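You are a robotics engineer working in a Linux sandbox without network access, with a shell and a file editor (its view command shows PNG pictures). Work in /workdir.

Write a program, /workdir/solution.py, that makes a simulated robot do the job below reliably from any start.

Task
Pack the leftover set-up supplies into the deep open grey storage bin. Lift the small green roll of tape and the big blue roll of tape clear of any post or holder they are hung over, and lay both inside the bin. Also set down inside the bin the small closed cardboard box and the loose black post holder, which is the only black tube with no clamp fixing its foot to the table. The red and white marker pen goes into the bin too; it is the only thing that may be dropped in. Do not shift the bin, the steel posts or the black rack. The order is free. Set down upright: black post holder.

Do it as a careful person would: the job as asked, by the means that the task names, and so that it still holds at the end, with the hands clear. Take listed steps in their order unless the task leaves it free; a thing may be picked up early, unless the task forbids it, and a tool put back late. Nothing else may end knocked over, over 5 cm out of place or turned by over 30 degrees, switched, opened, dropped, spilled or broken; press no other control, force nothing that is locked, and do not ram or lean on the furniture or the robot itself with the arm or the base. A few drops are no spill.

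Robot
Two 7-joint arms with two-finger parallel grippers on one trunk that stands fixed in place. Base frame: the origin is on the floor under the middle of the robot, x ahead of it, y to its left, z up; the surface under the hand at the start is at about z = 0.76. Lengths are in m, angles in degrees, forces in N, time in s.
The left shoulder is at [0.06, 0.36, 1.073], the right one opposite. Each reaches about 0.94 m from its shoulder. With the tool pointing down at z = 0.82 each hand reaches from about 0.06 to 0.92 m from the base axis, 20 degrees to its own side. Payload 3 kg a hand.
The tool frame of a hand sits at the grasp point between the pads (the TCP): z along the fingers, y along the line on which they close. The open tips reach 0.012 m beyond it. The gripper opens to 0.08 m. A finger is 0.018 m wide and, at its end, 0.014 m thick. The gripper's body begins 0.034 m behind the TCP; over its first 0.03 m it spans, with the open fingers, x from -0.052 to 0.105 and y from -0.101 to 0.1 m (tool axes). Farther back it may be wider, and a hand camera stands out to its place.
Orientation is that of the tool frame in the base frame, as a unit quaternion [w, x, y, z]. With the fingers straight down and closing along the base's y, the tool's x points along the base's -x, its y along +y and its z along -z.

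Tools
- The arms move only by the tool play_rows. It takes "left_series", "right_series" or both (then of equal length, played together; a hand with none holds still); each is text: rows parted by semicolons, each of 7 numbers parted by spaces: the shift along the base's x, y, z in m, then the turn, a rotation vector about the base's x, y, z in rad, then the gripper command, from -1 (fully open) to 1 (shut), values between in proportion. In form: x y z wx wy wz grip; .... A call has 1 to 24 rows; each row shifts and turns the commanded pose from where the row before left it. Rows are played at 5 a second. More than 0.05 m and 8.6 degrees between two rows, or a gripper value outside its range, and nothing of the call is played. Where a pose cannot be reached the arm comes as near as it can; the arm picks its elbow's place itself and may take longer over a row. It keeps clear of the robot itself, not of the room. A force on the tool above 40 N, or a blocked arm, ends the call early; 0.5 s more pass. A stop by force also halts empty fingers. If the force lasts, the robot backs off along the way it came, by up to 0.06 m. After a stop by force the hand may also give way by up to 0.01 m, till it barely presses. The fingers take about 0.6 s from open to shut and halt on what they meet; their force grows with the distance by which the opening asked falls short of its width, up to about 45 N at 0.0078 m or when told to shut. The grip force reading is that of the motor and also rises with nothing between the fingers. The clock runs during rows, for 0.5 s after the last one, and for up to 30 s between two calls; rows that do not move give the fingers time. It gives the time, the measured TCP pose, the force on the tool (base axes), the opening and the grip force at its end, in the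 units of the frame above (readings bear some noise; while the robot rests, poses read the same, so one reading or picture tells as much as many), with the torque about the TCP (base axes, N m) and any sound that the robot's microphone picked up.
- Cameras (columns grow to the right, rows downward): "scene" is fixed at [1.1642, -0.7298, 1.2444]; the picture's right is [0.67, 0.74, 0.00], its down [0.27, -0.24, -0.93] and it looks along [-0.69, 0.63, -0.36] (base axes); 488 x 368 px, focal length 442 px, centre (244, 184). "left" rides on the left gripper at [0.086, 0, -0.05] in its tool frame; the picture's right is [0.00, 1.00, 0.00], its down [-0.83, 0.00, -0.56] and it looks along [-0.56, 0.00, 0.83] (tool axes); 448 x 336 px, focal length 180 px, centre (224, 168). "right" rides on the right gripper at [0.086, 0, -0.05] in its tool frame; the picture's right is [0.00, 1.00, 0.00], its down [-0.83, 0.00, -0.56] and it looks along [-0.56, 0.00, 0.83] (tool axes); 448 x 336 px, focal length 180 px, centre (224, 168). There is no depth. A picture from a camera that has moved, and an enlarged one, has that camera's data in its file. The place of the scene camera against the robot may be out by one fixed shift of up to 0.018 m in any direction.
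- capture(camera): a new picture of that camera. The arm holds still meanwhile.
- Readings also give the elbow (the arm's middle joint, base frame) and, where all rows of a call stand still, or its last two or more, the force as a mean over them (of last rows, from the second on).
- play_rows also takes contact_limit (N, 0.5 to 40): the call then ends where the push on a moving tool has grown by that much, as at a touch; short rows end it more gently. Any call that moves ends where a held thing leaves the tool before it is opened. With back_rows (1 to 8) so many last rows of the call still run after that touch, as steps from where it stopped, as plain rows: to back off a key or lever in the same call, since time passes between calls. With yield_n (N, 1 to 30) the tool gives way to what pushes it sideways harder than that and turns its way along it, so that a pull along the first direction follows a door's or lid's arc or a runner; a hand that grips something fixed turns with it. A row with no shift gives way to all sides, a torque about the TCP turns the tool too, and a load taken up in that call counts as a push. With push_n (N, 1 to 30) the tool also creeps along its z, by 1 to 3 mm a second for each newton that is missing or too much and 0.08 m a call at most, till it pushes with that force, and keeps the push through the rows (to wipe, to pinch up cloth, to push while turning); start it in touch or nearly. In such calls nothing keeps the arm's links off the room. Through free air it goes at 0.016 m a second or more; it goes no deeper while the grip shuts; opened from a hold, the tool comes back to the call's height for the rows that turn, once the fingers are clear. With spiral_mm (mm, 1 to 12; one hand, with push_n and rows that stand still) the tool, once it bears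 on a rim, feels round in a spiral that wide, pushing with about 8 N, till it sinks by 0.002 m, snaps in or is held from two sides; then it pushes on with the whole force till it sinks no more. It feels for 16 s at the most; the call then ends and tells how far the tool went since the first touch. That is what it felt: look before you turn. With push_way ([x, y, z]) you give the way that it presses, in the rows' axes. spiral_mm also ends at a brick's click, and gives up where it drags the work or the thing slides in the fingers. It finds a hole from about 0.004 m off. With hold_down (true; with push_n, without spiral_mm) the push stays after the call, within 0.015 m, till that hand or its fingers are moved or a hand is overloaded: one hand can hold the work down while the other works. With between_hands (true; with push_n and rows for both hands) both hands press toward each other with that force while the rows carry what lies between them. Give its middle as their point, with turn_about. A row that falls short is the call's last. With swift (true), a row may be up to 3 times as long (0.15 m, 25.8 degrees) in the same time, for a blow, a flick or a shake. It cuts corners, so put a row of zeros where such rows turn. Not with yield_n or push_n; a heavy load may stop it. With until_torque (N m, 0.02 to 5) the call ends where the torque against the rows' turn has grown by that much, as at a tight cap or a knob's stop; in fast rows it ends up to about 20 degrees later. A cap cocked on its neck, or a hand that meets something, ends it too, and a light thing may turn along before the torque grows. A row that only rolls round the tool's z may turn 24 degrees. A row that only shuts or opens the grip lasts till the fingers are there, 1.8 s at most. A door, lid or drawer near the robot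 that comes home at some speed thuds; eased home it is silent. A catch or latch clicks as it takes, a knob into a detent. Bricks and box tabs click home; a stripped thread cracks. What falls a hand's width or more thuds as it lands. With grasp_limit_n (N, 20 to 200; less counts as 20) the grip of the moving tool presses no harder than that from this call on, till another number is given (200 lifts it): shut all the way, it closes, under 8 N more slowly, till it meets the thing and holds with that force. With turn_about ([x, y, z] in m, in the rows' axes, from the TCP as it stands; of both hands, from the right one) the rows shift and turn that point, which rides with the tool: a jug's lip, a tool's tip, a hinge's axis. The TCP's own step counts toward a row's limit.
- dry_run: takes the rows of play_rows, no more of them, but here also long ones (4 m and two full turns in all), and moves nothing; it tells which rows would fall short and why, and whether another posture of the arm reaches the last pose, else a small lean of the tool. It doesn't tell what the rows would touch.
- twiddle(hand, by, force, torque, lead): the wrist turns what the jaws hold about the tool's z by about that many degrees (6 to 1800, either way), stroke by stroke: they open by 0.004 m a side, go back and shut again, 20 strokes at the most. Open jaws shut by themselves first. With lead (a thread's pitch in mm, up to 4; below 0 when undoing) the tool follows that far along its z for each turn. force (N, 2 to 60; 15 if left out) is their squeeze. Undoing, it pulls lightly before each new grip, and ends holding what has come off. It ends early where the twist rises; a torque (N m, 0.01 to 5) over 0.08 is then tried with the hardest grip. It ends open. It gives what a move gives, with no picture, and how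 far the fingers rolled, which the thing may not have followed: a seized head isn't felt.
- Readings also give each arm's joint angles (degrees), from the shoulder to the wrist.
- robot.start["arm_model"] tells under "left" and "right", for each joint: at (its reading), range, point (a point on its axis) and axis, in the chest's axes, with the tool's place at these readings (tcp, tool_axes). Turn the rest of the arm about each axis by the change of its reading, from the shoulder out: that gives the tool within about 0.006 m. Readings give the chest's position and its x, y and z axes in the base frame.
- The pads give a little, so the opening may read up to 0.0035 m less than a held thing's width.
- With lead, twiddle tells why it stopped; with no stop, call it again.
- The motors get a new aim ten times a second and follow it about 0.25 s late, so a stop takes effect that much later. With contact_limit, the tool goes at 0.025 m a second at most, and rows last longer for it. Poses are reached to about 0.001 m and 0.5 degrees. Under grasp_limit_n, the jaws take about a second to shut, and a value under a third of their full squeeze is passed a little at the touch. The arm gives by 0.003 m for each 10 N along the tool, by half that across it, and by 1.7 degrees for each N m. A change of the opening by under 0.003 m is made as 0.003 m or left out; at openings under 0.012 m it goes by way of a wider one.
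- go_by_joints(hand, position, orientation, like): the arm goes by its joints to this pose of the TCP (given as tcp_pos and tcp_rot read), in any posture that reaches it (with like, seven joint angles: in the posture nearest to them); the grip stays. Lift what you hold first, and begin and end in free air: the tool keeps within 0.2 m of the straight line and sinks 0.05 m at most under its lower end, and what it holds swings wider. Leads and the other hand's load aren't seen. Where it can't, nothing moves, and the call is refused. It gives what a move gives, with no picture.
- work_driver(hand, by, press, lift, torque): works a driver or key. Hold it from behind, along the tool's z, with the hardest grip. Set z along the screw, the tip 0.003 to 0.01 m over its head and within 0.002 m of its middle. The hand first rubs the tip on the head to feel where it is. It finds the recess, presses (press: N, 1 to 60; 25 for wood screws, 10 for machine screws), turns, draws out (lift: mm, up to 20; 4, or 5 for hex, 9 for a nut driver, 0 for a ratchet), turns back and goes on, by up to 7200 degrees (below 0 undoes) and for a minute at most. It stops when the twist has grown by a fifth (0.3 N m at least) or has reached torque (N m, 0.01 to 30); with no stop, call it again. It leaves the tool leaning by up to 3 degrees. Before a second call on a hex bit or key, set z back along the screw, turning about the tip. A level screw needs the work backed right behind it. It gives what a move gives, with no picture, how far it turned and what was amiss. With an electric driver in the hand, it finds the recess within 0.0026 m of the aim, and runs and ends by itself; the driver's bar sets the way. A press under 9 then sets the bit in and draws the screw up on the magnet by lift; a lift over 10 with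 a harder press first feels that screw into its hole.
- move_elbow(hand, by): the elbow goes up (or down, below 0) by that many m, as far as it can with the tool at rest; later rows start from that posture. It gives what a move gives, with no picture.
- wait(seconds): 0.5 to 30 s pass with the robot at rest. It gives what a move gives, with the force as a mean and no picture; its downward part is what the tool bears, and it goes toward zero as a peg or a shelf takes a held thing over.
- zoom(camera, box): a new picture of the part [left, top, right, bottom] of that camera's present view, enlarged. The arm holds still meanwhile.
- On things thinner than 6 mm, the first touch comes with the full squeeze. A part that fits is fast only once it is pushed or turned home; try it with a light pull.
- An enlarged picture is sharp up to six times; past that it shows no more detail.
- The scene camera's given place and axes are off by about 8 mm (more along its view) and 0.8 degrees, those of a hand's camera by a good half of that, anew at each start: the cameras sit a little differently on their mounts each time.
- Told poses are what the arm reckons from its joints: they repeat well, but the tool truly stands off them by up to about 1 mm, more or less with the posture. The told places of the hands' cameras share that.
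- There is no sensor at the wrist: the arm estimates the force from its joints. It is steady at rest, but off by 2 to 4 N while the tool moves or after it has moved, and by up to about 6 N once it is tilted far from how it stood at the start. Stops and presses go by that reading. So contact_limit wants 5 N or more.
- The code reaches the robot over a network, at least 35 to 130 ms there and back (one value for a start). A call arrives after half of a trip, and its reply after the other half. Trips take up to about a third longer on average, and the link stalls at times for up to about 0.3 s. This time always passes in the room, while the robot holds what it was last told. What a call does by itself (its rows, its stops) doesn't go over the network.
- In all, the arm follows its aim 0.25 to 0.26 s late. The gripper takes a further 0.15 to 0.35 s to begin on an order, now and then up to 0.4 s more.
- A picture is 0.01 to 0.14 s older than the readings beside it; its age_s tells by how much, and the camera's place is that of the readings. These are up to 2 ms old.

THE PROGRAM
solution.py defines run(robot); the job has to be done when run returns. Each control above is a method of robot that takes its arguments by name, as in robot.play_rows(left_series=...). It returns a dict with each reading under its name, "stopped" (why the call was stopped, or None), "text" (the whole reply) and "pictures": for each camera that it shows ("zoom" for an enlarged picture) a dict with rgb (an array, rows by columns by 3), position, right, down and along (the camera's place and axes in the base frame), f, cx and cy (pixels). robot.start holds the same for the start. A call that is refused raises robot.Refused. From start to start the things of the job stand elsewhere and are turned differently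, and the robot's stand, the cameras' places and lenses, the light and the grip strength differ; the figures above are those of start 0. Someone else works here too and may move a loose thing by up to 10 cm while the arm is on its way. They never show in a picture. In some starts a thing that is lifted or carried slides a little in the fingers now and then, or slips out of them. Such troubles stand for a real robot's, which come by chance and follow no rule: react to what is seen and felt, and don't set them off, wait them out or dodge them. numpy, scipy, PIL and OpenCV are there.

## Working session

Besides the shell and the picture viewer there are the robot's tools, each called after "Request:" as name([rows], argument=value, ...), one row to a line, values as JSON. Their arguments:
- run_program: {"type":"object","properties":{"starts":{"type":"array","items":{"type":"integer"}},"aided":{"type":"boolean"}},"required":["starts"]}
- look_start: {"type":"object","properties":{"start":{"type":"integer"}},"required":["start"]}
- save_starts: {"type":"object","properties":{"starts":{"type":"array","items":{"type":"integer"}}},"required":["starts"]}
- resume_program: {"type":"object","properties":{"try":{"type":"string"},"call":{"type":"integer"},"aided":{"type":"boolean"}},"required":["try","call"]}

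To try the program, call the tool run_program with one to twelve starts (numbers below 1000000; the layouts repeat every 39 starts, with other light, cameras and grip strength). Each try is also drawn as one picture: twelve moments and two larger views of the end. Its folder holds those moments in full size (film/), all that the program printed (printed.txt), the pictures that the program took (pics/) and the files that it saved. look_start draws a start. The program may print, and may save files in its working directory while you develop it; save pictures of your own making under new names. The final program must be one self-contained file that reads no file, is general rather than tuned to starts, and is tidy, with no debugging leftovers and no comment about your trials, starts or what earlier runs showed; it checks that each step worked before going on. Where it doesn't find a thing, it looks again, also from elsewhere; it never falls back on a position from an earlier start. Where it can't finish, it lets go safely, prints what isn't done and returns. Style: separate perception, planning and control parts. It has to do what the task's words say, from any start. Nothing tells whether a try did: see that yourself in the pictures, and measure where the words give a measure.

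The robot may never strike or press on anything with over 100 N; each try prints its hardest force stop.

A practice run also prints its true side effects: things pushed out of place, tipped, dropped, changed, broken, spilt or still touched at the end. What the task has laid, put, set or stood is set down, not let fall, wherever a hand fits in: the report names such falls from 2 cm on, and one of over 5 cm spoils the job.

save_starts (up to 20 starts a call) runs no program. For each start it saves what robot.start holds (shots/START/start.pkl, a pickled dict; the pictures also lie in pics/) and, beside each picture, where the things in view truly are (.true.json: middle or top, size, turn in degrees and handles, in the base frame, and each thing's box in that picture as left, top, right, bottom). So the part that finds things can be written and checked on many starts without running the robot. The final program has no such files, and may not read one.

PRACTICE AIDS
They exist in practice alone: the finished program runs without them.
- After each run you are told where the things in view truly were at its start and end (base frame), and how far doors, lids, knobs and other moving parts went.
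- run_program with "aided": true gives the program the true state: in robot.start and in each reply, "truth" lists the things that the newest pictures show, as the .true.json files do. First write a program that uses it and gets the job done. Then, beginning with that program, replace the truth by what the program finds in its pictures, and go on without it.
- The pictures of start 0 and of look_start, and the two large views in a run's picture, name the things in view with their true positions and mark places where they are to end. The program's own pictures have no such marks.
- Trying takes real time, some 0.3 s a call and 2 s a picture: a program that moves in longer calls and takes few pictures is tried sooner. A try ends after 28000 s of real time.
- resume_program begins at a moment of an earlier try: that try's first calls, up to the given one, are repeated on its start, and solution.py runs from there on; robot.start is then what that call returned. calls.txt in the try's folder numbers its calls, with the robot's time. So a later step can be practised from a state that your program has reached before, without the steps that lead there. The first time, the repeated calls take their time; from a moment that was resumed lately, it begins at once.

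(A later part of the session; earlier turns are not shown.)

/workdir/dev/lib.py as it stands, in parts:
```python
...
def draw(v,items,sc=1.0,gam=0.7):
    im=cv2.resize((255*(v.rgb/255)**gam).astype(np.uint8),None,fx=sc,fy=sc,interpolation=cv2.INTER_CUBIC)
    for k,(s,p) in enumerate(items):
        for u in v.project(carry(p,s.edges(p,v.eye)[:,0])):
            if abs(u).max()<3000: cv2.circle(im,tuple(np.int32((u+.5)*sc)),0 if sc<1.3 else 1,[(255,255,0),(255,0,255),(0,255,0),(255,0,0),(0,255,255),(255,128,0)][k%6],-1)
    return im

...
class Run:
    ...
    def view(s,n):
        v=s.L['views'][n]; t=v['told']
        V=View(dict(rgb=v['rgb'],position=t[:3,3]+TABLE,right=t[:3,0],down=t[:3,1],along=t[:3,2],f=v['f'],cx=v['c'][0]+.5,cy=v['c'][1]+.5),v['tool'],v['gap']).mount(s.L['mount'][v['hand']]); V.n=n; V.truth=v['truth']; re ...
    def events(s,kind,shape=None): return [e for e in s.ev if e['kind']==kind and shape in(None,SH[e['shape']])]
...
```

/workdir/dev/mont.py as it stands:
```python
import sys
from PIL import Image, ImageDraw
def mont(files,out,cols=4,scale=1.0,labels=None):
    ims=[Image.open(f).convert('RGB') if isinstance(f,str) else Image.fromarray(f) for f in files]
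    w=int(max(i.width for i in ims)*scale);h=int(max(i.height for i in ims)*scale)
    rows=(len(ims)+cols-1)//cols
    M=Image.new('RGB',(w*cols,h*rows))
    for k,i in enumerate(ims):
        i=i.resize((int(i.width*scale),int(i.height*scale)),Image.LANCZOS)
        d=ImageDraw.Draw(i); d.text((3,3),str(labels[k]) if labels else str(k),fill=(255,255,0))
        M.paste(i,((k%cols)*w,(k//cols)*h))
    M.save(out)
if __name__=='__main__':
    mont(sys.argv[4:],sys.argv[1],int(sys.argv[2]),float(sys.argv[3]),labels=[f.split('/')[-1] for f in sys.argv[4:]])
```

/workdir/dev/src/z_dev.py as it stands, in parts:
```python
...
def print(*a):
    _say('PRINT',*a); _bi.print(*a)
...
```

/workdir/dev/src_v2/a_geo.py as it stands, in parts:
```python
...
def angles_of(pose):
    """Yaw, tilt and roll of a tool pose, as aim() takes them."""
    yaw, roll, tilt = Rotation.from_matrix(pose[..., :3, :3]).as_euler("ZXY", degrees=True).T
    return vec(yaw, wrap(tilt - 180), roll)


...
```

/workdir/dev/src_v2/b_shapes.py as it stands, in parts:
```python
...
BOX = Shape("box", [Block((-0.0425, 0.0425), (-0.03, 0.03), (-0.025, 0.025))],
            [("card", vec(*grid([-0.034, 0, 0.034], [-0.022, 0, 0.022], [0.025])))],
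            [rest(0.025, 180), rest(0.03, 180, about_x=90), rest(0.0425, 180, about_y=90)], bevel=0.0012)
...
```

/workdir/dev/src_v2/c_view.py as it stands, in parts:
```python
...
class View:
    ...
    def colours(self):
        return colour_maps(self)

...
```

```bash
cd /workdir/dev; cat > m2.py <<'E'
from lib import *
ims=[]
for d,n in (('017_start111',61),('017_start111',62),('017_start93',61),('017_start79',58)):
    R=Run(d); e=[e for e in R.events('in_hand') if e['views']==[n]][0]; v=R.view(n); h=e['found'] if e['found'] is not None else e['held']
    ims.append(draw(v,[(BOX,v.tool@h)],1.0)); ims.append(np.uint8(np.dstack([v.colours['card']]*3)*255))
    print(d,n,e['match'],h[:3,3].round(3),angles_of(v.tool).round(),v.tool[:3,3].round(3))
im=np.vstack([np.hstack(ims[0::2]),np.hstack(ims[1::2])]); cv2.imwrite('v/a.png',cv2.resize(im,None,fx=.8,fy=.8)[...,::-1])
E
python m2.py; grep -E "marker" ../runs/017_start79/log.txt | cut -c1-130 | head -8;  grep -E "box" ../runs/017_start111/log.txt | cut -c1-150 | head -24
```

```text
017_start111 61 0.8761837786561851 [-0.009 -0.     0.021] [156.  22.  -0.] [ 0.477 -0.34   0.23 ]
017_start111 62 0.5812728881604083 [-0.008 -0.     0.019] [-149.   22.   10.] [ 0.551 -0.061  0.19 ]
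017_start93 61 0.7843276603461011 [-0.017 -0.     0.016] [-79.  14.   0.] [ 0.475 -0.534  0.23 ]
017_start79 58 0.7754194923276061 [-0.03  -0.     0.013] [-43.  14.   0.] [ 0.409 -0.448  0.23 ]
[ 46  49s  37c]    search marker pen 1.15 [0.542, 0.356, 0.009] err [1.3, 0.2, -0.2] yaw -0.7 tilt 0/0
[295 516s 116c]    confirm marker pen [63, 64, 65] 1.15 err [1.4, 0.4, -0.2] yaw -0.5 tilt 0/0
[295 516s 118c] PICK marker pen left 3.7  [0.542, 0.356, 0.014] [84.0, 0.0, 0.0]
[302 534s 118c]    confirm marker pen [66] 1.09 err [1.5, -0.5, -0.2] yaw -0.3 tilt 0/0
[304 536s 118c]    confirm marker pen [67] 0.00 err [1.4, 0.4, -0.2] yaw -0.5 tilt 0/0
[304 536s 118c] PRINT marker pen: it is no longer where it was
[315 551s 119c]    confirm marker pen [68, 69, 70] 1.15 err [1.4, 0.3, -0.2] yaw -0.6 tilt 0/0
[315 551s 122c] PICK marker pen left 3.7  [0.542, 0.356, 0.014] [-96.0, -0.0, 0.0]
[ 38  41s  32c]    search box 1.28 [0.458, -0.328, 0.025] err [0.7, -0.3, 0.0] yaw 0.4 tilt 0/0
[221 409s 113c]    confirm box [51, 52, 53] 1.24 err [1.0, 0.4, 0.0] yaw 0.2 tilt 0/0
[221 409s 115c] PICK box left 12.7 cramped [0.458, -0.328, 0.044] [156.0, 14.0, 0.0]
[221 409s 116c] DRAG box left 23.9 [0.458, -0.328, 0.065] [-60.0, -10.0, 0.0] [0.026, -0.015, 0.0]
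[227 424s 116c]    confirm box [54] 1.17 err [1.5, 0.4, 0.0] yaw -0.6 tilt 0/0
[229 426s 116c]    confirm box [55] 0.91 err [0.7, 0.3, 0.0] yaw 1.4 tilt 0/0
[264 465s 117c]    confirm box [56, 57, 58] 0.68 err [-20.4, 9.7, 0.0] yaw 0.6 tilt 0/0
[264 465s 119c]    search box 1.25 [0.476, -0.339, 0.025] err [-0.0, 0.9, 0.0] yaw -0.0 tilt 0/0
[264 465s 119c]    SEEK box [56, 57, 58] 1.25 [0.476, -0.339, 0.025] err [-0.0, 0.9, 0.0] yaw -0.0 tilt 0/0
[264 465s 121c] PICK box left 1.9  [0.476, -0.339, 0.044] [156.0, 22.0, 0.0]
[276 488s 121c]    confirm box [59] 0.93 err [1.3, 0.1, 0.0] yaw 1.3 tilt 0/0
[278 490s 122c]    confirm box [60] 1.04 err [0.8, 0.2, 0.0] yaw 1.0 tilt 0/0
[286 502s 122c]    in_hand box 61 0.87/0.88 moved [-0.7, -0.3, 3.2] [-0.0, -1.0, -0.0] gap 0.059 err [0.9, -0.3, -3.8] yaw -0.1 tilt 1/0
[286 502s 122c] PLACE box 1.1 tool [0.02, -0.054, 0.054] [180.0, 23.0, 10.0] rest [0.02, -0.057, 0.029] fall 5
[291 509s 123c]    in_hand box 62 NONE 0.57/0.58 gap 0.059
[306 533s 126c] SETTLED box [63, 64, 65] 1.15 [0.021, -0.06, 0.03] err [1.2, 1.0, 1.1] yaw 0.1 tilt 3/0 doubts []
[357 613s 134c]    confirm box [74, 75, 76] 1.12 err [1.2, -0.1, 1.6] yaw 1.1 tilt 6/0
```

View /workdir/dev/v/a.png

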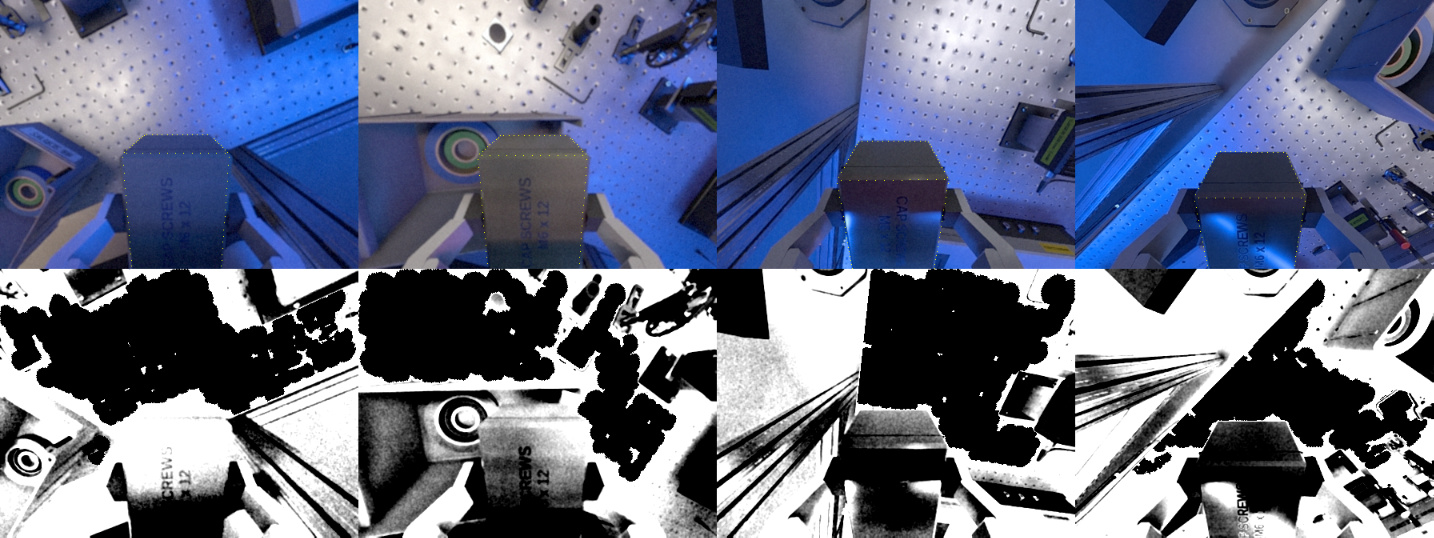

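```bash
cd /workdir/dev; wc -l src/*.py; cat build.sh; cat src/a_geo.py src/b_shapes.py
```

```text
  114 src/a_geo.py
  208 src/b_shapes.py
  220 src/c_view.py
  195 src/d_find.py
  126 src/e_scene.py
  121 src/f_kin.py
  314 src/g_plan.py
  141 src/h_arm.py
  225 src/i_job.py
   17 src/s_survey.py
   76 src/z_dev.py
 1757 total
#!/bin/sh
# build.sh [dev]
cd /workdir/dev
if [ "$1" = dev ]; then cat src/[a-i]_*.py src/z_dev.py > ../solution.py; else cat src/[a-i]_*.py > ../solution.py; fi
python -m py_compile ../solution.py && wc -l ../solution.py
"""Packs two rolls of tape, a post holder, a box and a marker pen into a storage bin.

Parts: geometry and models, perception, planning, control.
Poses are 4x4 matrices in the base frame, with heights counted from the table top.
Lengths are in metres and angles in degrees.
"""
from contextlib import contextmanager
from dataclasses import dataclass, field
from functools import cache, cached_property, partial

import cv2
import numpy as np
from scipy import ndimage
from scipy.optimize import least_squares
from scipy.spatial.transform import Rotation

TABLE = np.array([0.0, 0.0, 0.76])
UP = np.array([0.0, 0.0, 1.0])
SIDE = {"left": 1, "right": -1}


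# ======================================================================================
# Geometry
# ======================================================================================

def frame(position=(0, 0, 0), rotation=np.eye(3)):
    """Pose, or stack of poses, from positions and rotation matrices."""
    position = np.asarray(position, float)
    pose = np.zeros(np.broadcast_shapes(position.shape[:-1], rotation.shape[:-2]) + (4, 4))
    pose[..., :3, :3], pose[..., :3, 3], pose[..., 3, 3] = rotation, position, 1
    return pose


def vec(*parts):
    return np.stack(np.broadcast_arrays(*parts), -1).astype(float)


def grid(*axes):
    """Every combination of the given values, one flat array for each axis."""
    return [a.ravel() for a in np.meshgrid(*axes, indexing="ij")]


def turned(yaw=0, about_x=0, about_y=0):
    return Rotation.from_euler("ZXY", vec(yaw, about_x, about_y), degrees=True).as_matrix()


def aim(yaw, tilt=0, roll=0):
    """Tool rotation: fingers down, tilt raising the camera, roll raising the +y finger."""
    return turned(yaw, roll, np.add(tilt, 180))


def angles_of(pose):
    """Yaw, tilt and roll of a tool pose, as aim() takes them."""
    yaw, roll, tilt = Rotation.from_matrix(pose[..., :3, :3]).as_euler("ZXY", degrees=True).T
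    return vec(yaw, wrap(tilt - 180), roll)


def carry(pose, points):
    """Points given in a pose's own axes, in the axes that the pose is given in."""
    return points @ np.swapaxes(pose[..., :3, :3], -1, -2) + pose[..., None, :3, 3]


def shifted(pose, by):
    return frame(pose[..., :3, 3] + by, pose[..., :3, :3])


def at_height(pose, height):
    return shifted(pose, UP * (height - pose[..., 2:3, 3]))


def nudged(pose, twist):
    """A pose shifted by the first three numbers and turned about its origin by a rotation vector."""
    return frame(pose[:3, 3] + twist[..., :3], Rotation.from_rotvec(twist[..., 3:]).as_matrix() @ pose[:3, :3])


def twist_to(goal, pose):
    """The six numbers by which a pose has to be nudged to come to a goal."""
    return np.r_[goal[:3, 3] - pose[:3, 3], Rotation.from_matrix(goal[:3, :3] @ pose[:3, :3].T).as_rotvec()]


def apart(first, second):
    """How far two poses of a thing differ: the larger shift of two points on its z axis."""
    return norm(carry(first - second, vec(0, 0, [-0.04, 0.04]))).max()


def inverse(pose):
    return np.linalg.inv(pose)


def wrap(value, period=360):
    return (value + period / 2) % period - period / 2


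def norm(vectors):
    return np.linalg.norm(vectors, axis=-1)


def dot(first, second):
    return np.sum(first * second, -1)


def unit(vectors):
    return vectors / (norm(vectors)[..., None] + 1e-12)


def slant(axis):
    """Angle between an axis and the vertical."""
    return np.degrees(np.arccos(np.clip(np.abs(axis[..., 2]), 0, 1)))


def heading(axis):
    return np.degrees(np.arctan2(axis[..., 1], axis[..., 0]))


# ======================================================================================
# Models of the things
# ======================================================================================

def polyline(*corners, step=0.005):
    """Points along straight edges, each as position and direction."""
    corners = np.array(corners, float)
    pieces = []
    for first, last in zip(corners, corners[1:]):
        count = int(norm(last - first) / step) + 1
        points = first + (np.arange(count)[:, None] + 0.5) / count * (last - first)
        pieces.append(np.stack([points, np.broadcast_to(unit(last - first), points.shape)], 1))
    return np.vstack(pieces)


def circle(radius, height, step=0.004):
    angle = np.linspace(0, 2 * np.pi, int(2 * np.pi * radius / step) + 6, endpoint=False)
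    cosine, sine = np.cos(angle), np.sin(angle)
    return np.stack([vec(radius * cosine, radius * sine, height), vec(-sine, cosine, 0)], 1)


def move_edges(pose, edges):
    return np.stack([carry(pose, edges[:, 0]), edges[:, 1] @ pose[:3, :3].T], 1)


class Block:
    def __init__(self, x, y, z):
        self.low, self.high = np.array([x, y, z], float).T

    def contains(self, points, grow=0.0):
        return ((points >= self.low - grow) & (points <= self.high + grow)).all(-1)

    def corners(self):
        return vec(*grid(*zip(self.low, self.high)))

    def edges(self, eye):
        corners = self.corners()
        return np.vstack([polyline(corners[i], corners[i | bit]) for i in range(8) for bit in (1, 2, 4) if not i & bit])


class Tube:
    """A rod or tube along the z axis of its pose; rings are further circles on its ends."""

    def __init__(self, radius, ends, bore=0.0, rings=(), pose=np.eye(4)):
        self.radius, self.ends, self.bore, self.pose = radius, ends, bore, pose
        self.radii = [r for r in (radius, bore, *rings) if r]

    def contains(self, points, grow=0.0):
        local = (points - self.pose[:3, 3]) @ self.pose[:3, :3]
        radial, along = norm(local[..., :2]), local[..., 2]
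        solid = (radial <= self.radius + grow) & (along >= self.ends[0] - grow) & (along <= self.ends[1] + grow)
        return solid & (radial >= self.bore - grow) if self.bore else solid

    def corners(self):
        return carry(self.pose, np.vstack([circle(self.radius, end)[:, 0] for end in self.ends]))

    def edges(self, eye):
        eye = (eye - self.pose[:3, 3]) @ self.pose[:3, :3]
        edges = [circle(radius, end) for radius in self.radii for end in self.ends]
        if norm(eye[:2]) > self.radius:
            grazing = np.arctan2(eye[1], eye[0]) + np.array([-1, 1]) * np.arccos(self.radius / norm(eye[:2]))
            edges += [polyline(*vec(self.radius * np.cos(a), self.radius * np.sin(a), self.ends), step=0.004)
                      for a in grazing]
        return move_edges(self.pose, np.vstack(edges))


@dataclass(eq=False)
class Shape:
    """A rigid thing. paint: points of it that show a colour; rests: its poses on a level top,
    each with the yaw after which it looks the same; lines: its edges, if not those of its parts;
    bevel: how far inside its sides its edges show."""
    name: str
    parts: list
    paint: list = field(default_factory=list)
    rests: list = field(default_factory=list)
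    lines: np.ndarray = None
    bevel: float = 0.0

    def contains(self, points, grow=0.0):
        return np.any([part.contains(points, grow) for part in self.parts], 0)

    @cached_property
    def corners(self):
        return np.vstack([part.corners() for part in self.parts])

    @cached_property
    def skin(self):
        """Points about 2 mm apart all over the surface."""
        points = []
        for part in self.parts:
            low, high = part.corners().min(0), part.corners().max(0)
            box = vec(*grid(*[np.linspace(a, b, int((b - a) / 0.002) + 2) for a, b in zip(low, high)]))
            points += [box[part.contains(box, 3e-4) & ~part.contains(box, -0.0015)], part.corners()]
        return np.vstack(points)

    @cached_property
    def probes(self):
        """Fewer points, dense only along the edges."""
        return np.vstack([self.skin[::11], self.corners, *[part.edges(UP)[:, 0] for part in self.parts]])

    def level(self, pose):
        """The smallest turn that brings the thing from this pose to the attitude in which it is packed."""
        axes = pose[:3, :3].T
        if self is MARKER:
            top = unit(UP - axes[2] * axes[2, 2])
        else:
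            top = axes[np.argmax(np.abs(axes[:, 2]))] if self is BOX else axes[2]
            top = top if self is HOLDER or top[2] > 0 else -top
        return Rotation.from_rotvec(unit(np.cross(top, UP)) * np.arccos(min(top[2], 1))).as_matrix()

    def hides(self, points, eye):
        """Which of these points it covers from an eye, both given in its own axes."""
        steps = np.r_[np.arange(0.001, 0.04, 0.001), np.arange(0.04, 0.2, 0.002)]
        return self.contains(points[:, None] + unit(eye - points)[:, None] * steps[:, None], -2e-4).any(1)

    def edges(self, pose, eye):
        """The edges that show from an eye, in the thing's own axes."""
        eye = (eye - pose[:3, 3]) @ pose[:3, :3]
        edges = np.vstack([part.edges(eye) for part in self.parts]) if self.lines is None else self.lines
        edges = edges[np.abs(dot(edges[:, 1], unit(eye - edges[:, 0]))) < 0.95]
        edges = edges[~self.hides(edges[:, 0], eye)]
        edges[:, 0, :2] *= 1 - self.bevel / self.corners[:, :2].max(0)
        return edges


def rest(height, period, about_x=0, about_y=0):
    return frame((0, 0, height), turned(0, about_x, about_y)), period


def tape(name, colour, radius, bore, core, width):
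    face = circle((radius + core) / 2, 0, step=0.012)[:, 0]
    return Shape(name, [Tube(radius, (-width / 2, width / 2), bore, [core])],
                 [(colour, face + UP * width / 2)], [rest(width / 2, 0)])


def bin_shape():
    """The origin is under the middle; x runs across it, and y from the low front wall to the back."""
    half, long, high, sill = 0.075, 0.1175, 0.125, 0.069
    parts = [Block((-0.069, 0.069), (-0.11, 0.11), (0, BIN_FLOOR)),
             Block((-half, half), (0.112, long), (0, high)), Block((-half, half), (-long, -0.112), (0, sill))]
    lines = [polyline((-half, -long, high), (-half, long, high), (half, long, high), (half, -long, high)),
             polyline((-0.072, -0.112, high), (-0.072, 0.11, high)), polyline((0.072, -0.112, high), (0.072, 0.11, high)),
             polyline((-0.062, -long, sill), (0.062, -long, sill))]
    for x, y, z in ((0.069, 0.11, BIN_FLOOR), (0.072, 0.1135, 0)):
        lines.append(polyline((-x, -y, z), (-x, y, z), (x, y, z), (x, -y, z), (-x, -y, z), step=0.01))
    for side in (-1, 1):
        parts += [Block(sorted((side * 0.0712, side * half)), (-long, long), (0.04, high)),
                  Block(sorted((side * 0.0695, side * 0.0725)), (-0.113, 0.113), (0, 0.04)),
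                  Block(sorted((side * 0.063, side * half)), (-long, -0.112), (sill, high))]
        lines += [polyline((side * 0.072, end * 0.1135, 0), (side * half, end * long, high), step=0.01) for end in (-1, 1)]
    floor = vec(*grid([-0.055, 0, 0.055], np.linspace(-0.095, 0.095, 5), BIN_FLOOR))
    return Shape("bin", parts, [("solid", floor)], [rest(0, 360)], np.vstack(lines))


BIN_FLOOR = 0.004
BIN = bin_shape()
BLUE = tape("blue tape", "blue", 0.056, 0.038, 0.041, 0.025)
GREEN = tape("green tape", "green", 0.031, 0.0165, 0.019, 0.019)
GREEN.rests.append(rest(0.024, 360, about_x=20))
BOX = Shape("box", [Block((-0.0425, 0.0425), (-0.03, 0.03), (-0.025, 0.025))],
            [("card", vec(*grid([-0.034, 0, 0.034], [-0.022, 0, 0.022], [0.025])))],
            [rest(0.025, 180), rest(0.03, 180, about_x=90), rest(0.0425, 180, about_y=90)], bevel=0.0012)
HOLDER = Shape("post holder",
               [Tube(0.0122, (-0.03, 0.035), 0.0063), Tube(0.016, (-0.035, -0.03)),
                Tube(0.008, (0.017, 0.027), pose=frame((0, 0, 0.023), turned(about_y=90)))],
               [("black", np.vstack([circle(0.007, z, 0.02)[::2, 0] for z in (0, 0.017, 0.035)] + [vec([0.02, 0.023], 0, 0.023)]))],
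               [rest(0.035, 360), (frame((0, 0, 0.0142), turned(0, 0, 93) @ turned(100)), 360),
                (frame((0, 0, 0.0142), turned(0, 0, 93) @ turned(-100)), 360)])
MARKER = Shape("marker pen",
               [Tube(0.0083, (-0.0675, -0.06)), Tube(0.0083, (-0.06, 0.02)), Tube(0.0088, (0.02, 0.0675))],
               [("red", vec(0, 0, np.r_[-0.064, np.linspace(0.028, 0.062, 5)])),
                ("white", vec(0, 0, np.linspace(-0.052, 0.012, 6)))],
               [rest(0.0088, 360, about_y=90)])


POST = Shape("post", [Tube(0.007, (0, 0.088))])


def prism(first, second):
    """Points on the solid between two sets of 2 x 2 corners: dense on its edges, sparse on its faces."""
    corners = np.array([first, second], float).reshape(2, 2, 2, 3)
    last = np.array([int(norm(np.diff(corners, axis=axis)).max() / 0.004) + 1 for axis in range(3)])
    index = np.indices(last + 1).reshape(3, -1).T
    ends = (index == 0) | (index == last)
    keep = (ends.sum(1) >= 2) | (ends.any(1) & (ends | (index % 2 == 0) & (index.sum(1, keepdims=True) % 4 < 2)).all(1))
    return vec(*[ndimage.map_coordinates(corners[..., k], (index[keep] / last).T, order=1) for k in range(3)])


def slab(x, y, z):
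    return vec(*grid(x, y, z))


@cache
def hand_points(gap):
    """Points on the hand in its tool axes: fingers, body, camera with its bracket, and wrist."""
    near, waist = gap / 2, slab([-0.024, 0.024], [-0.102, 0.102], -0.044)
    knuckle = slab([-0.0105, 0.0105], [near, near + 0.026], -0.024)
    finger = np.vstack([prism(slab([-0.009, 0.009], [near, near + 0.014], 0.012), knuckle), knuckle - 0.01 * UP])
    camera_x, camera_z = [0.097, 0.1105, 0.078, 0.091], [-0.0495, -0.0685, -0.063, -0.082]
    return np.vstack([
        finger, finger * (1, -1, 1),
        prism(slab([-0.021, 0.021], [-0.096, 0.096], -0.034), waist),
        prism(waist, slab([-0.033, 0.033], [-0.102, 0.102], -0.11)),
        prism(slab([-0.052, -0.03], [-0.017, 0.017], -0.046), slab([-0.052, -0.03], [-0.017, 0.017], -0.084)),
        prism(slab([-0.04, 0.04], [-0.09, 0], -0.1), slab([-0.04, 0.04], [-0.09, 0], -0.14))[::2],
        prism(vec(camera_x, -0.013, camera_z), vec(camera_x, 0.013, camera_z)),
        *[np.linspace((0.03, y, -0.0895), (0.083, y, -0.068), 30) for y in (-0.005, 0.005)],
        *[circle(0.045, z, 0.007)[:, 0] for z in np.arange(-0.1, -0.22, -0.015)]])
```

```bash
cd /workdir/dev; cat src/c_view.py src/d_find.py
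```

```text
# ======================================================================================
# Perception: pictures, the table and what stands on it
# ======================================================================================

CELL = 0.002
CORNER = np.array([0.2, -0.85])
CELLS = np.stack(np.meshgrid(np.arange(440), np.arange(850), indexing="ij"), -1) * CELL + CORNER
HOLE_PITCH = 0.025


def cell_of(points):
    """Index into a map of the table for each point."""
    index = np.rint((points[..., :2] - CORNER) / CELL).astype(int)
    return index[..., 0].clip(0, CELLS.shape[0] - 1), index[..., 1].clip(0, CELLS.shape[1] - 1)


def disc(radius, cell=CELL):
    reach = np.arange(-round(radius / cell), round(radius / cell) + 1)
    return np.uint8(np.hypot(reach[:, None], reach) < reach[-1] + 0.3)


def blur(image, sigma):
    return cv2.GaussianBlur(image, (0, 0), sigma)


def sample(image, pixels):
    """Bilinear lookup at (column, row) positions of any shape; zero outside the image."""
    flat = pixels.reshape(-1, 2).astype(np.float32)
    padded = np.resize(flat, (len(flat) // 1024 + 1, 1024, 2))
    values = cv2.remap(image, padded, None, cv2.INTER_LINEAR)
    return values.reshape(-1, *image.shape[2:])[:len(flat)].reshape(pixels.shape[:-1] + image.shape[2:])


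class View:
    """A hand camera's picture, with the pose and opening of the hand that took it."""

    def __init__(self, picture, tool, gap):
        axes = np.stack([picture[key] for key in ("right", "down", "along")], 1)
        self.told = self.camera = frame(picture["position"] - TABLE, Rotation.from_matrix(axes).as_matrix())
        self.focal, self.centre = picture["f"], np.array([picture["cx"], picture["cy"]]) - 0.5
        self.rgb, self.tool, self.gap = np.asarray(picture["rgb"], np.float32), tool, gap
        self.log, self.fields = np.log(self.rgb + 12), {}

    def mount(self, error):
        """Correct the camera's pose by a shift and a turn in its own axes."""
        self.camera = self.told @ frame(error[:3], Rotation.from_rotvec(error[3:6]).as_matrix())
        return self

    @property
    def eye(self):
        return self.camera[:3, 3]

    def project(self, points):
        local = (points - self.eye) @ self.camera[:3, :3]
        return local[..., :2] * (self.focal / np.maximum(local[..., 2:], 1e-3)) + self.centre

    def cast(self, pixels, height=0.0):
        """Where the rays through these pixels meet a level plane."""
        rays = vec(*((pixels - self.centre) / self.focal).T, 1) @ self.camera[:3, :3].T
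        return self.eye + rays * ((height - self.eye[2]) / rays[..., 2:])

    @cached_property
    def unmasked(self):
        """One wherever the picture is not covered by the hand itself."""
        mask = np.ones(self.rgb.shape[:2], np.float32)
        near = self.gap / 2
        parts = [grid([-.022, .022], [-.2, .2], [-.033, -.06])]
        for sign in (-1, 1):
            pad = grid([-.0115, .0115], sign * np.array([near - .001, near + .016]), [.0135, -.012])
            link = np.hstack([grid([-.012, .012], sign * np.array([near + .006, near + .018]), [-.002]),
                              grid([-.013, .013], sign * np.array([near + .014, near + .036]), [-.034])])
            parts += [pad, link]
        for corners in parts:
            outline = self.project(carry(self.tool, vec(*corners))).clip(-9999, 9999)
            cv2.fillConvexPoly(mask, cv2.convexHull(outline.astype(np.int32)), 0)
        return mask

    @cached_property
    def colours(self):
        return colour_maps(self)

    def edge_field(self, sigma):
        if sigma not in self.fields:
            self.fields[sigma] = edge_field(self.log, sigma, 0.025 / sigma)
        return self.fields[sigma]

    @cached_property
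    def smooth(self):
        return blur(self.log, max(0.3, 0.4 * self.focal * CELL / self.eye[2]))

    def from_above(self):
        """The picture laid onto the table plane, and where it is valid."""
        pixels = self.project(vec(*np.moveaxis(CELLS, -1, 0), 0))
        valid = (sample(self.unmasked, pixels) > 0.99) & (norm(CELLS - self.eye[:2]) < 1.5 * self.eye[2])
        return sample(self.smooth, pixels), valid

    @cached_property
    def holes(self):
        """Pixels of the table's screw holes: dark dots with an even surround."""
        image, valid = self.from_above()
        grey = image.mean(2)
        dots, smooth = blur(grey, 2.5) - blur(grey, 0.9), blur(grey, 0.8)
        peaks = (dots == cv2.dilate(dots, disc(0.008))) & (dots > 0.035)
        i, j = np.nonzero(peaks & ndimage.binary_erosion(valid, iterations=7))
        around = np.radians(np.arange(0, 360, 22.5))
        ring = sample(smooth, vec(j[:, None] + 5 * np.cos(around), i[:, None] + 5 * np.sin(around)))
        keep = (ring.std(1) < 0.09) & (ring.min(1) > smooth[i, j] + 0.05)
        i, j = i[keep], j[keep]
        offsets = [(low - high) / (2 * (low + high - 2 * dots[i, j]) - 1e-9)
                   for low, high in ((dots[i - 1, j], dots[i + 1, j]), (dots[i, j - 1], dots[i, j + 1]))]
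        return self.project(vec(*(CELLS[i, j] + CELL * vec(*offsets)).T, 0))

    @cached_property
    def table_holes(self):
        """Places of the holes that lie on the lattice and have neighbours on it."""
        holes = self.cast(self.holes)
        holes = holes[norm(wrap(holes[:, :2] - lattice_phase(holes), HOLE_PITCH)) < 0.004]
        return holes[(np.abs(norm(holes[:, None] - holes) - 0.03) < 0.009).sum(1) >= 2]

    @cached_property
    def bare(self):
        """Map of where the picture shows bare table: like the surround of a hole close by."""
        image, valid = self.from_above()
        if len(self.table_holes) < 5:
            return np.zeros(valid.shape, bool)
        others = np.ones(valid.shape, bool)
        others[cell_of(self.table_holes)] = False
        distance, nearest = ndimage.distance_transform_edt(others, sampling=CELL, return_indices=True)
        colour = cv2.medianBlur(image, 5)
        surround = cv2.medianBlur((image * 40).astype(np.uint8), 9)[tuple(nearest)] / 40
        alike = np.abs(colour - surround).max(2) < 0.2
        return valid & (distance < 0.021) & (alike | (distance < 0.007))

    def shadow(self, things):
        """Map of the table that these things, given as shapes and poses, cover in the picture."""
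        covered = np.zeros(CELLS.shape[:2], np.uint8)
        for shape, pose in things:
            corners = carry(pose, shape.corners)
            drop = np.maximum(self.eye[2] - corners[:, 2:], 0.01)
            spots = (self.eye + (corners - self.eye) * self.eye[2] / drop)[:, :2]
            cv2.fillConvexPoly(covered, cv2.convexHull(np.int32((spots - CORNER)[:, ::-1] / CELL + 0.5)), 1)
        return covered


def lattice_waves(points):
    return np.exp(2j * np.pi * points[..., :2] / HOLE_PITCH)


def lattice_phase(points):
    return np.angle(lattice_waves(points).sum(-2)) * HOLE_PITCH / (2 * np.pi)


def calibrate(views):
    """A camera's mounting error: the one that lays the holes of all views onto one lattice."""
    views = [view for view in views if len(view.holes) > 20]
    spread = np.repeat([0.006, 0.01], 3)

    def holes(error):
        return [view.mount(error).cast(view.holes) for view in views]

    def misfit(error, shared):
        spots = [np.vstack(holes(error))] if shared else holes(error)
        apart = [wrap(spot[:, :2] - lattice_phase(spot), HOLE_PITCH).ravel() / 0.001 for spot in spots]
        return np.r_[np.concatenate(apart), 2 * error / spread]

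    def agreement(error):
        return np.abs(lattice_waves(np.vstack(holes(error))).mean(0)).mean() - 0.005 * np.sum((error / spread) ** 2)

    def refine(error, shared):
        return least_squares(misfit, error, args=(shared,), loss="soft_l1", x_scale=spread, max_nfev=30).x

    if not views:
        return np.zeros(6)
    error = refine(np.zeros(6), False)
    steps = np.arange(-0.015, 0.016, 0.003)
    error = refine(max(error + vec(*grid(steps, steps, 0, 0, 0, 0)), key=agreement), True)
    for view in views:
        view.mount(error)
    return error


def table_edge(views):
    """How far ahead the table begins: at its first row of holes."""
    ahead = np.sort(np.concatenate([view.table_holes[:, 0] for view in views]))
    return ahead[5] if len(ahead) > 50 else CORNER[0]


class Clutter:
    """Everything else on the table. Space is free along each sight line to bare table, and
    where nothing but a known thing was ever seen through it."""

    FREE, SEEN, STRANGE = 1, 2, 4
    LEVELS = np.arange(0, 0.2, 0.005)

    def __init__(self):
        self.marks = np.zeros((len(self.LEVELS), *CELLS.shape[:2]), np.uint8)
        self.edge, self.known = CORNER[0], None

    def add(self, view, things):
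        valid, shadow = view.from_above()[1], view.shadow(things)
        strange = valid & ~view.bare & (cv2.dilate(shadow, disc(0.008)) == 0)
        marks = np.uint8(self.FREE * (view.bare & (shadow == 0)) + self.SEEN * valid + self.STRANGE * strange)
        for layer, level in zip(self.marks, self.LEVELS[self.LEVELS < view.eye[2] - 0.02]):
            scale = view.eye[2] / (view.eye[2] - level)
            row, column = (view.eye[:2] - CORNER) / CELL * (1 - scale)
            layer |= cv2.warpAffine(marks, np.array([[scale, 0, column], [0, scale, row]]),
                                    marks.shape[::-1], flags=cv2.INTER_NEAREST | cv2.WARP_INVERSE_MAP)
        self.known = None

    def heights(self):
        """Upper bound on the height of what stands on each cell."""
        if self.known is None:
            self.known = np.zeros(CELLS.shape[:2], np.float32)
            standing = np.uint8(CELLS[..., 0] > self.edge + 0.02)
            on_table = standing.copy()
            for layer, level in zip(self.marks, self.LEVELS):
                solid = np.uint8((layer == 0) | (layer == self.SEEN + self.STRANGE)) & on_table
                standing = cv2.morphologyEx(solid & cv2.dilate(standing, disc(0.002)), cv2.MORPH_OPEN, disc(0.002))
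                self.known[standing > 0] = level + self.LEVELS[1]
        return self.known
# ======================================================================================
# Perception: finding a thing and fitting its model to the pictures' edges
# ======================================================================================

def ramp(values, low, high):
    return np.clip((values - low) / (high - low), 0, 1)


def colour_maps(view):
    """For each kind of surface, how much each pixel looks like it."""
    red, green, blue = cv2.split(blur(view.log, 0.7))
    light = (red + green + blue) / 3
    rows, columns = np.indices(light.shape)
    bare = view.bare[cell_of(view.cast(vec(columns.ravel(), rows.ravel())))].reshape(light.shape)
    shade = (np.median(light[bare]) if bare.any() else np.percentile(light, 70)) - light
    solid, black = 1.0 - bare, ramp(shade, 0.5, 0.9)
    reddish = ramp(np.minimum(red - green, red - blue + 0.25), 0.2, 0.45)
    maps = dict(solid=solid, black=black, red=reddish, white=(1 - reddish) * (1 - black),
                card=solid * (1 - ramp(shade, 0.9, 1.3)) * (1 - ramp(green - np.maximum(red, blue), 0.1, 0.2)),
                blue=solid * ramp(blue - red, 0.1, 0.35),
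                green=ramp(np.minimum(green - red, 2 * green - red - blue), 0.08, 0.25))
    return {name: image.astype(np.float32) for name, image in maps.items()}


def edge_field(image, sigma, floor):
    """For each pixel, how clearly an edge runs there: cosine and sine of twice its normal's angle."""
    down, right = np.gradient(blur(image, sigma), axis=(0, 1))
    xx, xy, yy = (blur(dot(a, b), 0.7) for a, b in ((right, right), (right, down), (down, down)))
    return np.dstack([xx - yy, 2 * xy]) / (xx + yy + floor ** 2)[..., None]


def double_angle(normals):
    x, y = np.moveaxis(unit(normals), -1, 0)
    return vec(x * x - y * y, 2 * x * y)


class Finder:
    """Finds things in views that show one state of the room; covers are (shape, pose) that may hide them."""

    PAD = 40

    def __init__(self, views, covers=()):
        self.views, self.covers, self.planes = views, covers, {}

    def plane(self, height, colour=None):
        """The views' mean edge field, or colour, on a level plane; a map of every second cell."""
        key = round(height, 3), colour
        if key not in self.planes:
            cells = CELLS[::2, ::2] if colour else CELLS
            total, weight = 0, 0.7 if len(self.views) > 2 else 0.01
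            for view in self.views:
                pixels = view.project(vec(cells[..., 0], cells[..., 1], height))
                valid = (sample(view.unmasked, pixels) > 0.99) & (norm(cells - view.eye[:2]) < 1.5 * view.eye[2])
                valid = cv2.erode(valid.astype(np.float32), np.ones((3, 3)))[..., None]
                if colour:
                    image = sample(view.colours[colour], pixels)[..., None]
                else:
                    image = edge_field(sample(view.smooth, pixels), 0.7, 0.03)
                total, weight = total + image * valid, weight + valid
            image = total / weight
            self.planes[key] = [np.pad(c if colour else blur(c, 0.7)[::2, ::2], self.PAD) for c in np.moveaxis(image, -1, 0)]
        return self.planes[key]

    def guesses(self, shape, lie, area, count):
        """Poses where the thing, seen from above in one of its rests, matches best."""
        resting, period = lie
        edges = move_edges(resting, shape.edges(resting, 10 * UP))
        edges = edges[(np.abs(edges[:, 1, 2]) < 0.3) & (edges[:, 0, 2] > 0.4 * edges[:, 0, 2].max())]
        rows, columns = np.nonzero(area[::2, ::2])
        top, left, height, width = rows.min(), columns.min(), np.ptp(rows) + 1, np.ptp(columns) + 1
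        step = np.degrees(0.005 / norm(edges[:, 0, :2]).max())
        best, best_yaw = np.full((height, width), -9.0), np.zeros((height, width))
        for yaw in np.arange(0, period or 1, step):
            pose = frame(rotation=turned(yaw))
            turned_edges = move_edges(pose, edges)
            normals = double_angle(vec(turned_edges[:, 1, 0], -turned_edges[:, 1, 1]))
            terms = [(point, None, normal / len(edges)) for point, normal in zip(turned_edges[:, 0], normals)]
            terms += [(point, colour, [0.6 / len(points) / len(shape.paint)])
                      for colour, points in shape.paint for point in carry(pose @ resting, points)]
            score = np.zeros((height, width), np.float32)
            for point, colour, weights in terms:
                row, column = np.rint(point[:2] / (2 * CELL)).astype(int) + (top, left) + self.PAD
                level = round(point[2] / 0.008) * 0.008 if colour else round(point[2] / 0.002) * 0.002
                for image, weight in zip(self.plane(level, colour), weights):
                    score += np.float32(weight) * image[row:row + height, column:column + width]
            best_yaw[score > best] = yaw
            best = np.maximum(best, score)
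        peaks = (best == ndimage.maximum_filter(best, 7)) & area[::2, ::2][top:top + height, left:left + width]
        ranked = np.argwhere(peaks)[np.argsort(-best[peaks])[:count]]
        return [frame((*CELLS[2 * (i + top), 2 * (j + left)], 0), turned(best_yaw[i, j])) @ resting for i, j in ranked]

    def in_sight(self, view, points):
        seen = sample(view.unmasked, view.project(points)) > 0.99
        for shape, pose in self.covers:
            seen &= ~shape.hides(carry(inverse(pose), points), carry(inverse(pose), view.eye[None])[0])
        return seen

    def outlines(self, shape, pose):
        """Each view that shows the thing, with the edges that it shows and its pixels to the metre."""
        for view in self.views:
            edges = shape.edges(pose, view.eye)
            seen = self.in_sight(view, carry(pose, edges[:, 0]))
            if seen.sum() > 0.15 * len(edges) and norm(pose[:2, 3] - view.eye[:2]) < 1.5 * view.eye[2]:
                yield view, edges[seen], view.focal / norm(pose[:3, 3] - view.eye)

    def match(self, shape, pose, variants=None, slack=0.0006):
        """How well the pictures show the thing at a pose, or at each of many variants of it."""
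        poses = pose if variants is None else variants
        total, count = np.zeros(poses.shape[:-2]), 20
        for view, edges, scale in self.outlines(shape, pose):
            sigma = max(0.6, slack * scale)
            pixels = view.project(carry(poses, edges[:, 0]))
            along = view.project(carry(poses, edges[:, 0] + 0.001 * edges[:, 1])) - pixels
            fits = -dot(sample(view.edge_field(round(sigma, 1)), pixels), double_angle(along)).mean(-1)
            for colour, points in shape.paint:
                shown = self.in_sight(view, carry(pose, points))
                if shown.any():
                    fits += 0.6 / len(shape.paint) * sample(view.colours[colour], view.project(carry(poses, points[shown]))).mean(-1)
            total, count = total + fits * len(edges), count + len(edges)
        return total / count

    def fit(self, shape, pose, freedom, reach=0.005):
        """Move the model onto the edges in the pictures. Each row of freedom is a shift and
        a turn about the thing's origin that it may make, as large as is to be expected."""
        moved = np.zeros(len(freedom))
        for span in (reach, 0.6 * reach, 0.002, 0.001):
            parts = [self.crossings(*outline, pose, freedom, span) for outline in self.outlines(shape, pose)]
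            if not parts:
                break
            offsets, strengths, slopes = map(np.vstack, zip(*parts))
            step = np.zeros(len(freedom))
            for width in np.repeat([0.5, 0.35, 0.25], 3):
                weights = strengths * np.exp(-0.5 * ((offsets - (slopes @ step)[:, None]) / width) ** 2)
                target = dot(weights, offsets) / (weights.sum(1) + 1e-9)
                trust = slopes.T * weights.sum(1) / (weights.sum(1) + 0.3)
                step = np.linalg.solve(trust @ slopes + np.eye(len(step)), trust @ target - moved)
            moved += step
            pose = nudged(pose, step @ freedom)
        return pose

    @staticmethod
    def crossings(view, edges, scale, pose, freedom, span):
        """Picture edges across each model edge: their offsets and strengths, and how the model's
        edge moves with each freedom; offsets are in units of the span that was searched."""
        span = max(span * scale, 2.0)
        pixels = view.project(carry(pose, edges[:, 0]))
        along = unit(view.project(carry(pose, edges[:, 0] + 0.001 * edges[:, 1])) - pixels)
        across = along[:, ::-1] * (1, -1)
        offsets = np.linspace(-1, 1, 41)
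        lines = pixels[:, None] + span * offsets[:, None] * across[:, None]
        image, half = blur(view.log, max(0.6, span / 12)), max(0.6, span / 12) * across[:, None]
        beside = lines + np.linspace(-0.002, 0.002, 5)[:, None, None, None] * scale * along[:, None]
        contrast = norm((sample(image, beside + half) - sample(image, beside - half)).mean(0))
        peaks = (contrast == ndimage.maximum_filter1d(contrast, 7, axis=1)) & (np.abs(offsets) < 1)
        strengths = peaks * contrast ** 2 / (contrast ** 2 + 0.08 ** 2)
        slopes = dot(view.project(carry(nudged(pose, 0.01 * freedom), edges[:, 0])) - pixels, across).T
        return np.broadcast_to(offsets, strengths.shape), strengths, slopes / 0.01 / span

    def best_fit(self, shape, guesses, freedom, reach=0.005):
        poses = [self.fit(shape, pose, freedom, reach) for pose in guesses]
        return clearest(*[Sighting(pose, float(self.match(shape, pose))) for pose in poses])

    def search(self, shape, area, rests):
        """The best pose within an area."""
        return self.best_fit(shape, [pose for lie in rests for pose in self.guesses(shape, lie, area, 3)], ON_TOP)

    def hunt(self, shape, pose, freedom):
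        """The best pose close to an expected one, within about twice each freedom."""
        scatter = np.random.default_rng(0).normal(size=(1500, len(freedom))) @ freedom
        variants = nudged(pose, scatter)
        guesses = [pose]
        for guess in variants[np.argsort(-self.match(shape, pose, variants, 0.0025))[:4]]:
            close = nudged(guess, 0.25 * scatter[:300])
            guesses.append(close[np.argmax(self.match(shape, guess, close, 0.0012))])
        return self.best_fit(shape, guesses, freedom, 0.003)

    def spin(self, shape, pose, freedom):
        """The best pose with any turn about the thing's own z axis."""
        poses = pose @ frame(rotation=turned(np.arange(0, 360, 15)))
        ranked = np.argsort([-self.match(shape, guess, slack=0.001) for guess in poses])
        return self.best_fit(shape, poses[ranked[:4]], freedom, 0.003)


@dataclass
class Sighting:
    pose: np.ndarray = None
    match: float = -np.inf


def clearest(*sightings):
    return max((Sighting(), *sightings), key=lambda found: found.match)


ON_TOP = np.diag([0.01, 0.01, 0, 0, 0, 0.2])[[0, 1, 5]]
LOOSE = np.diag([0.006, 0.006, 0.005, 0.12, 0.12, 0.12])
```

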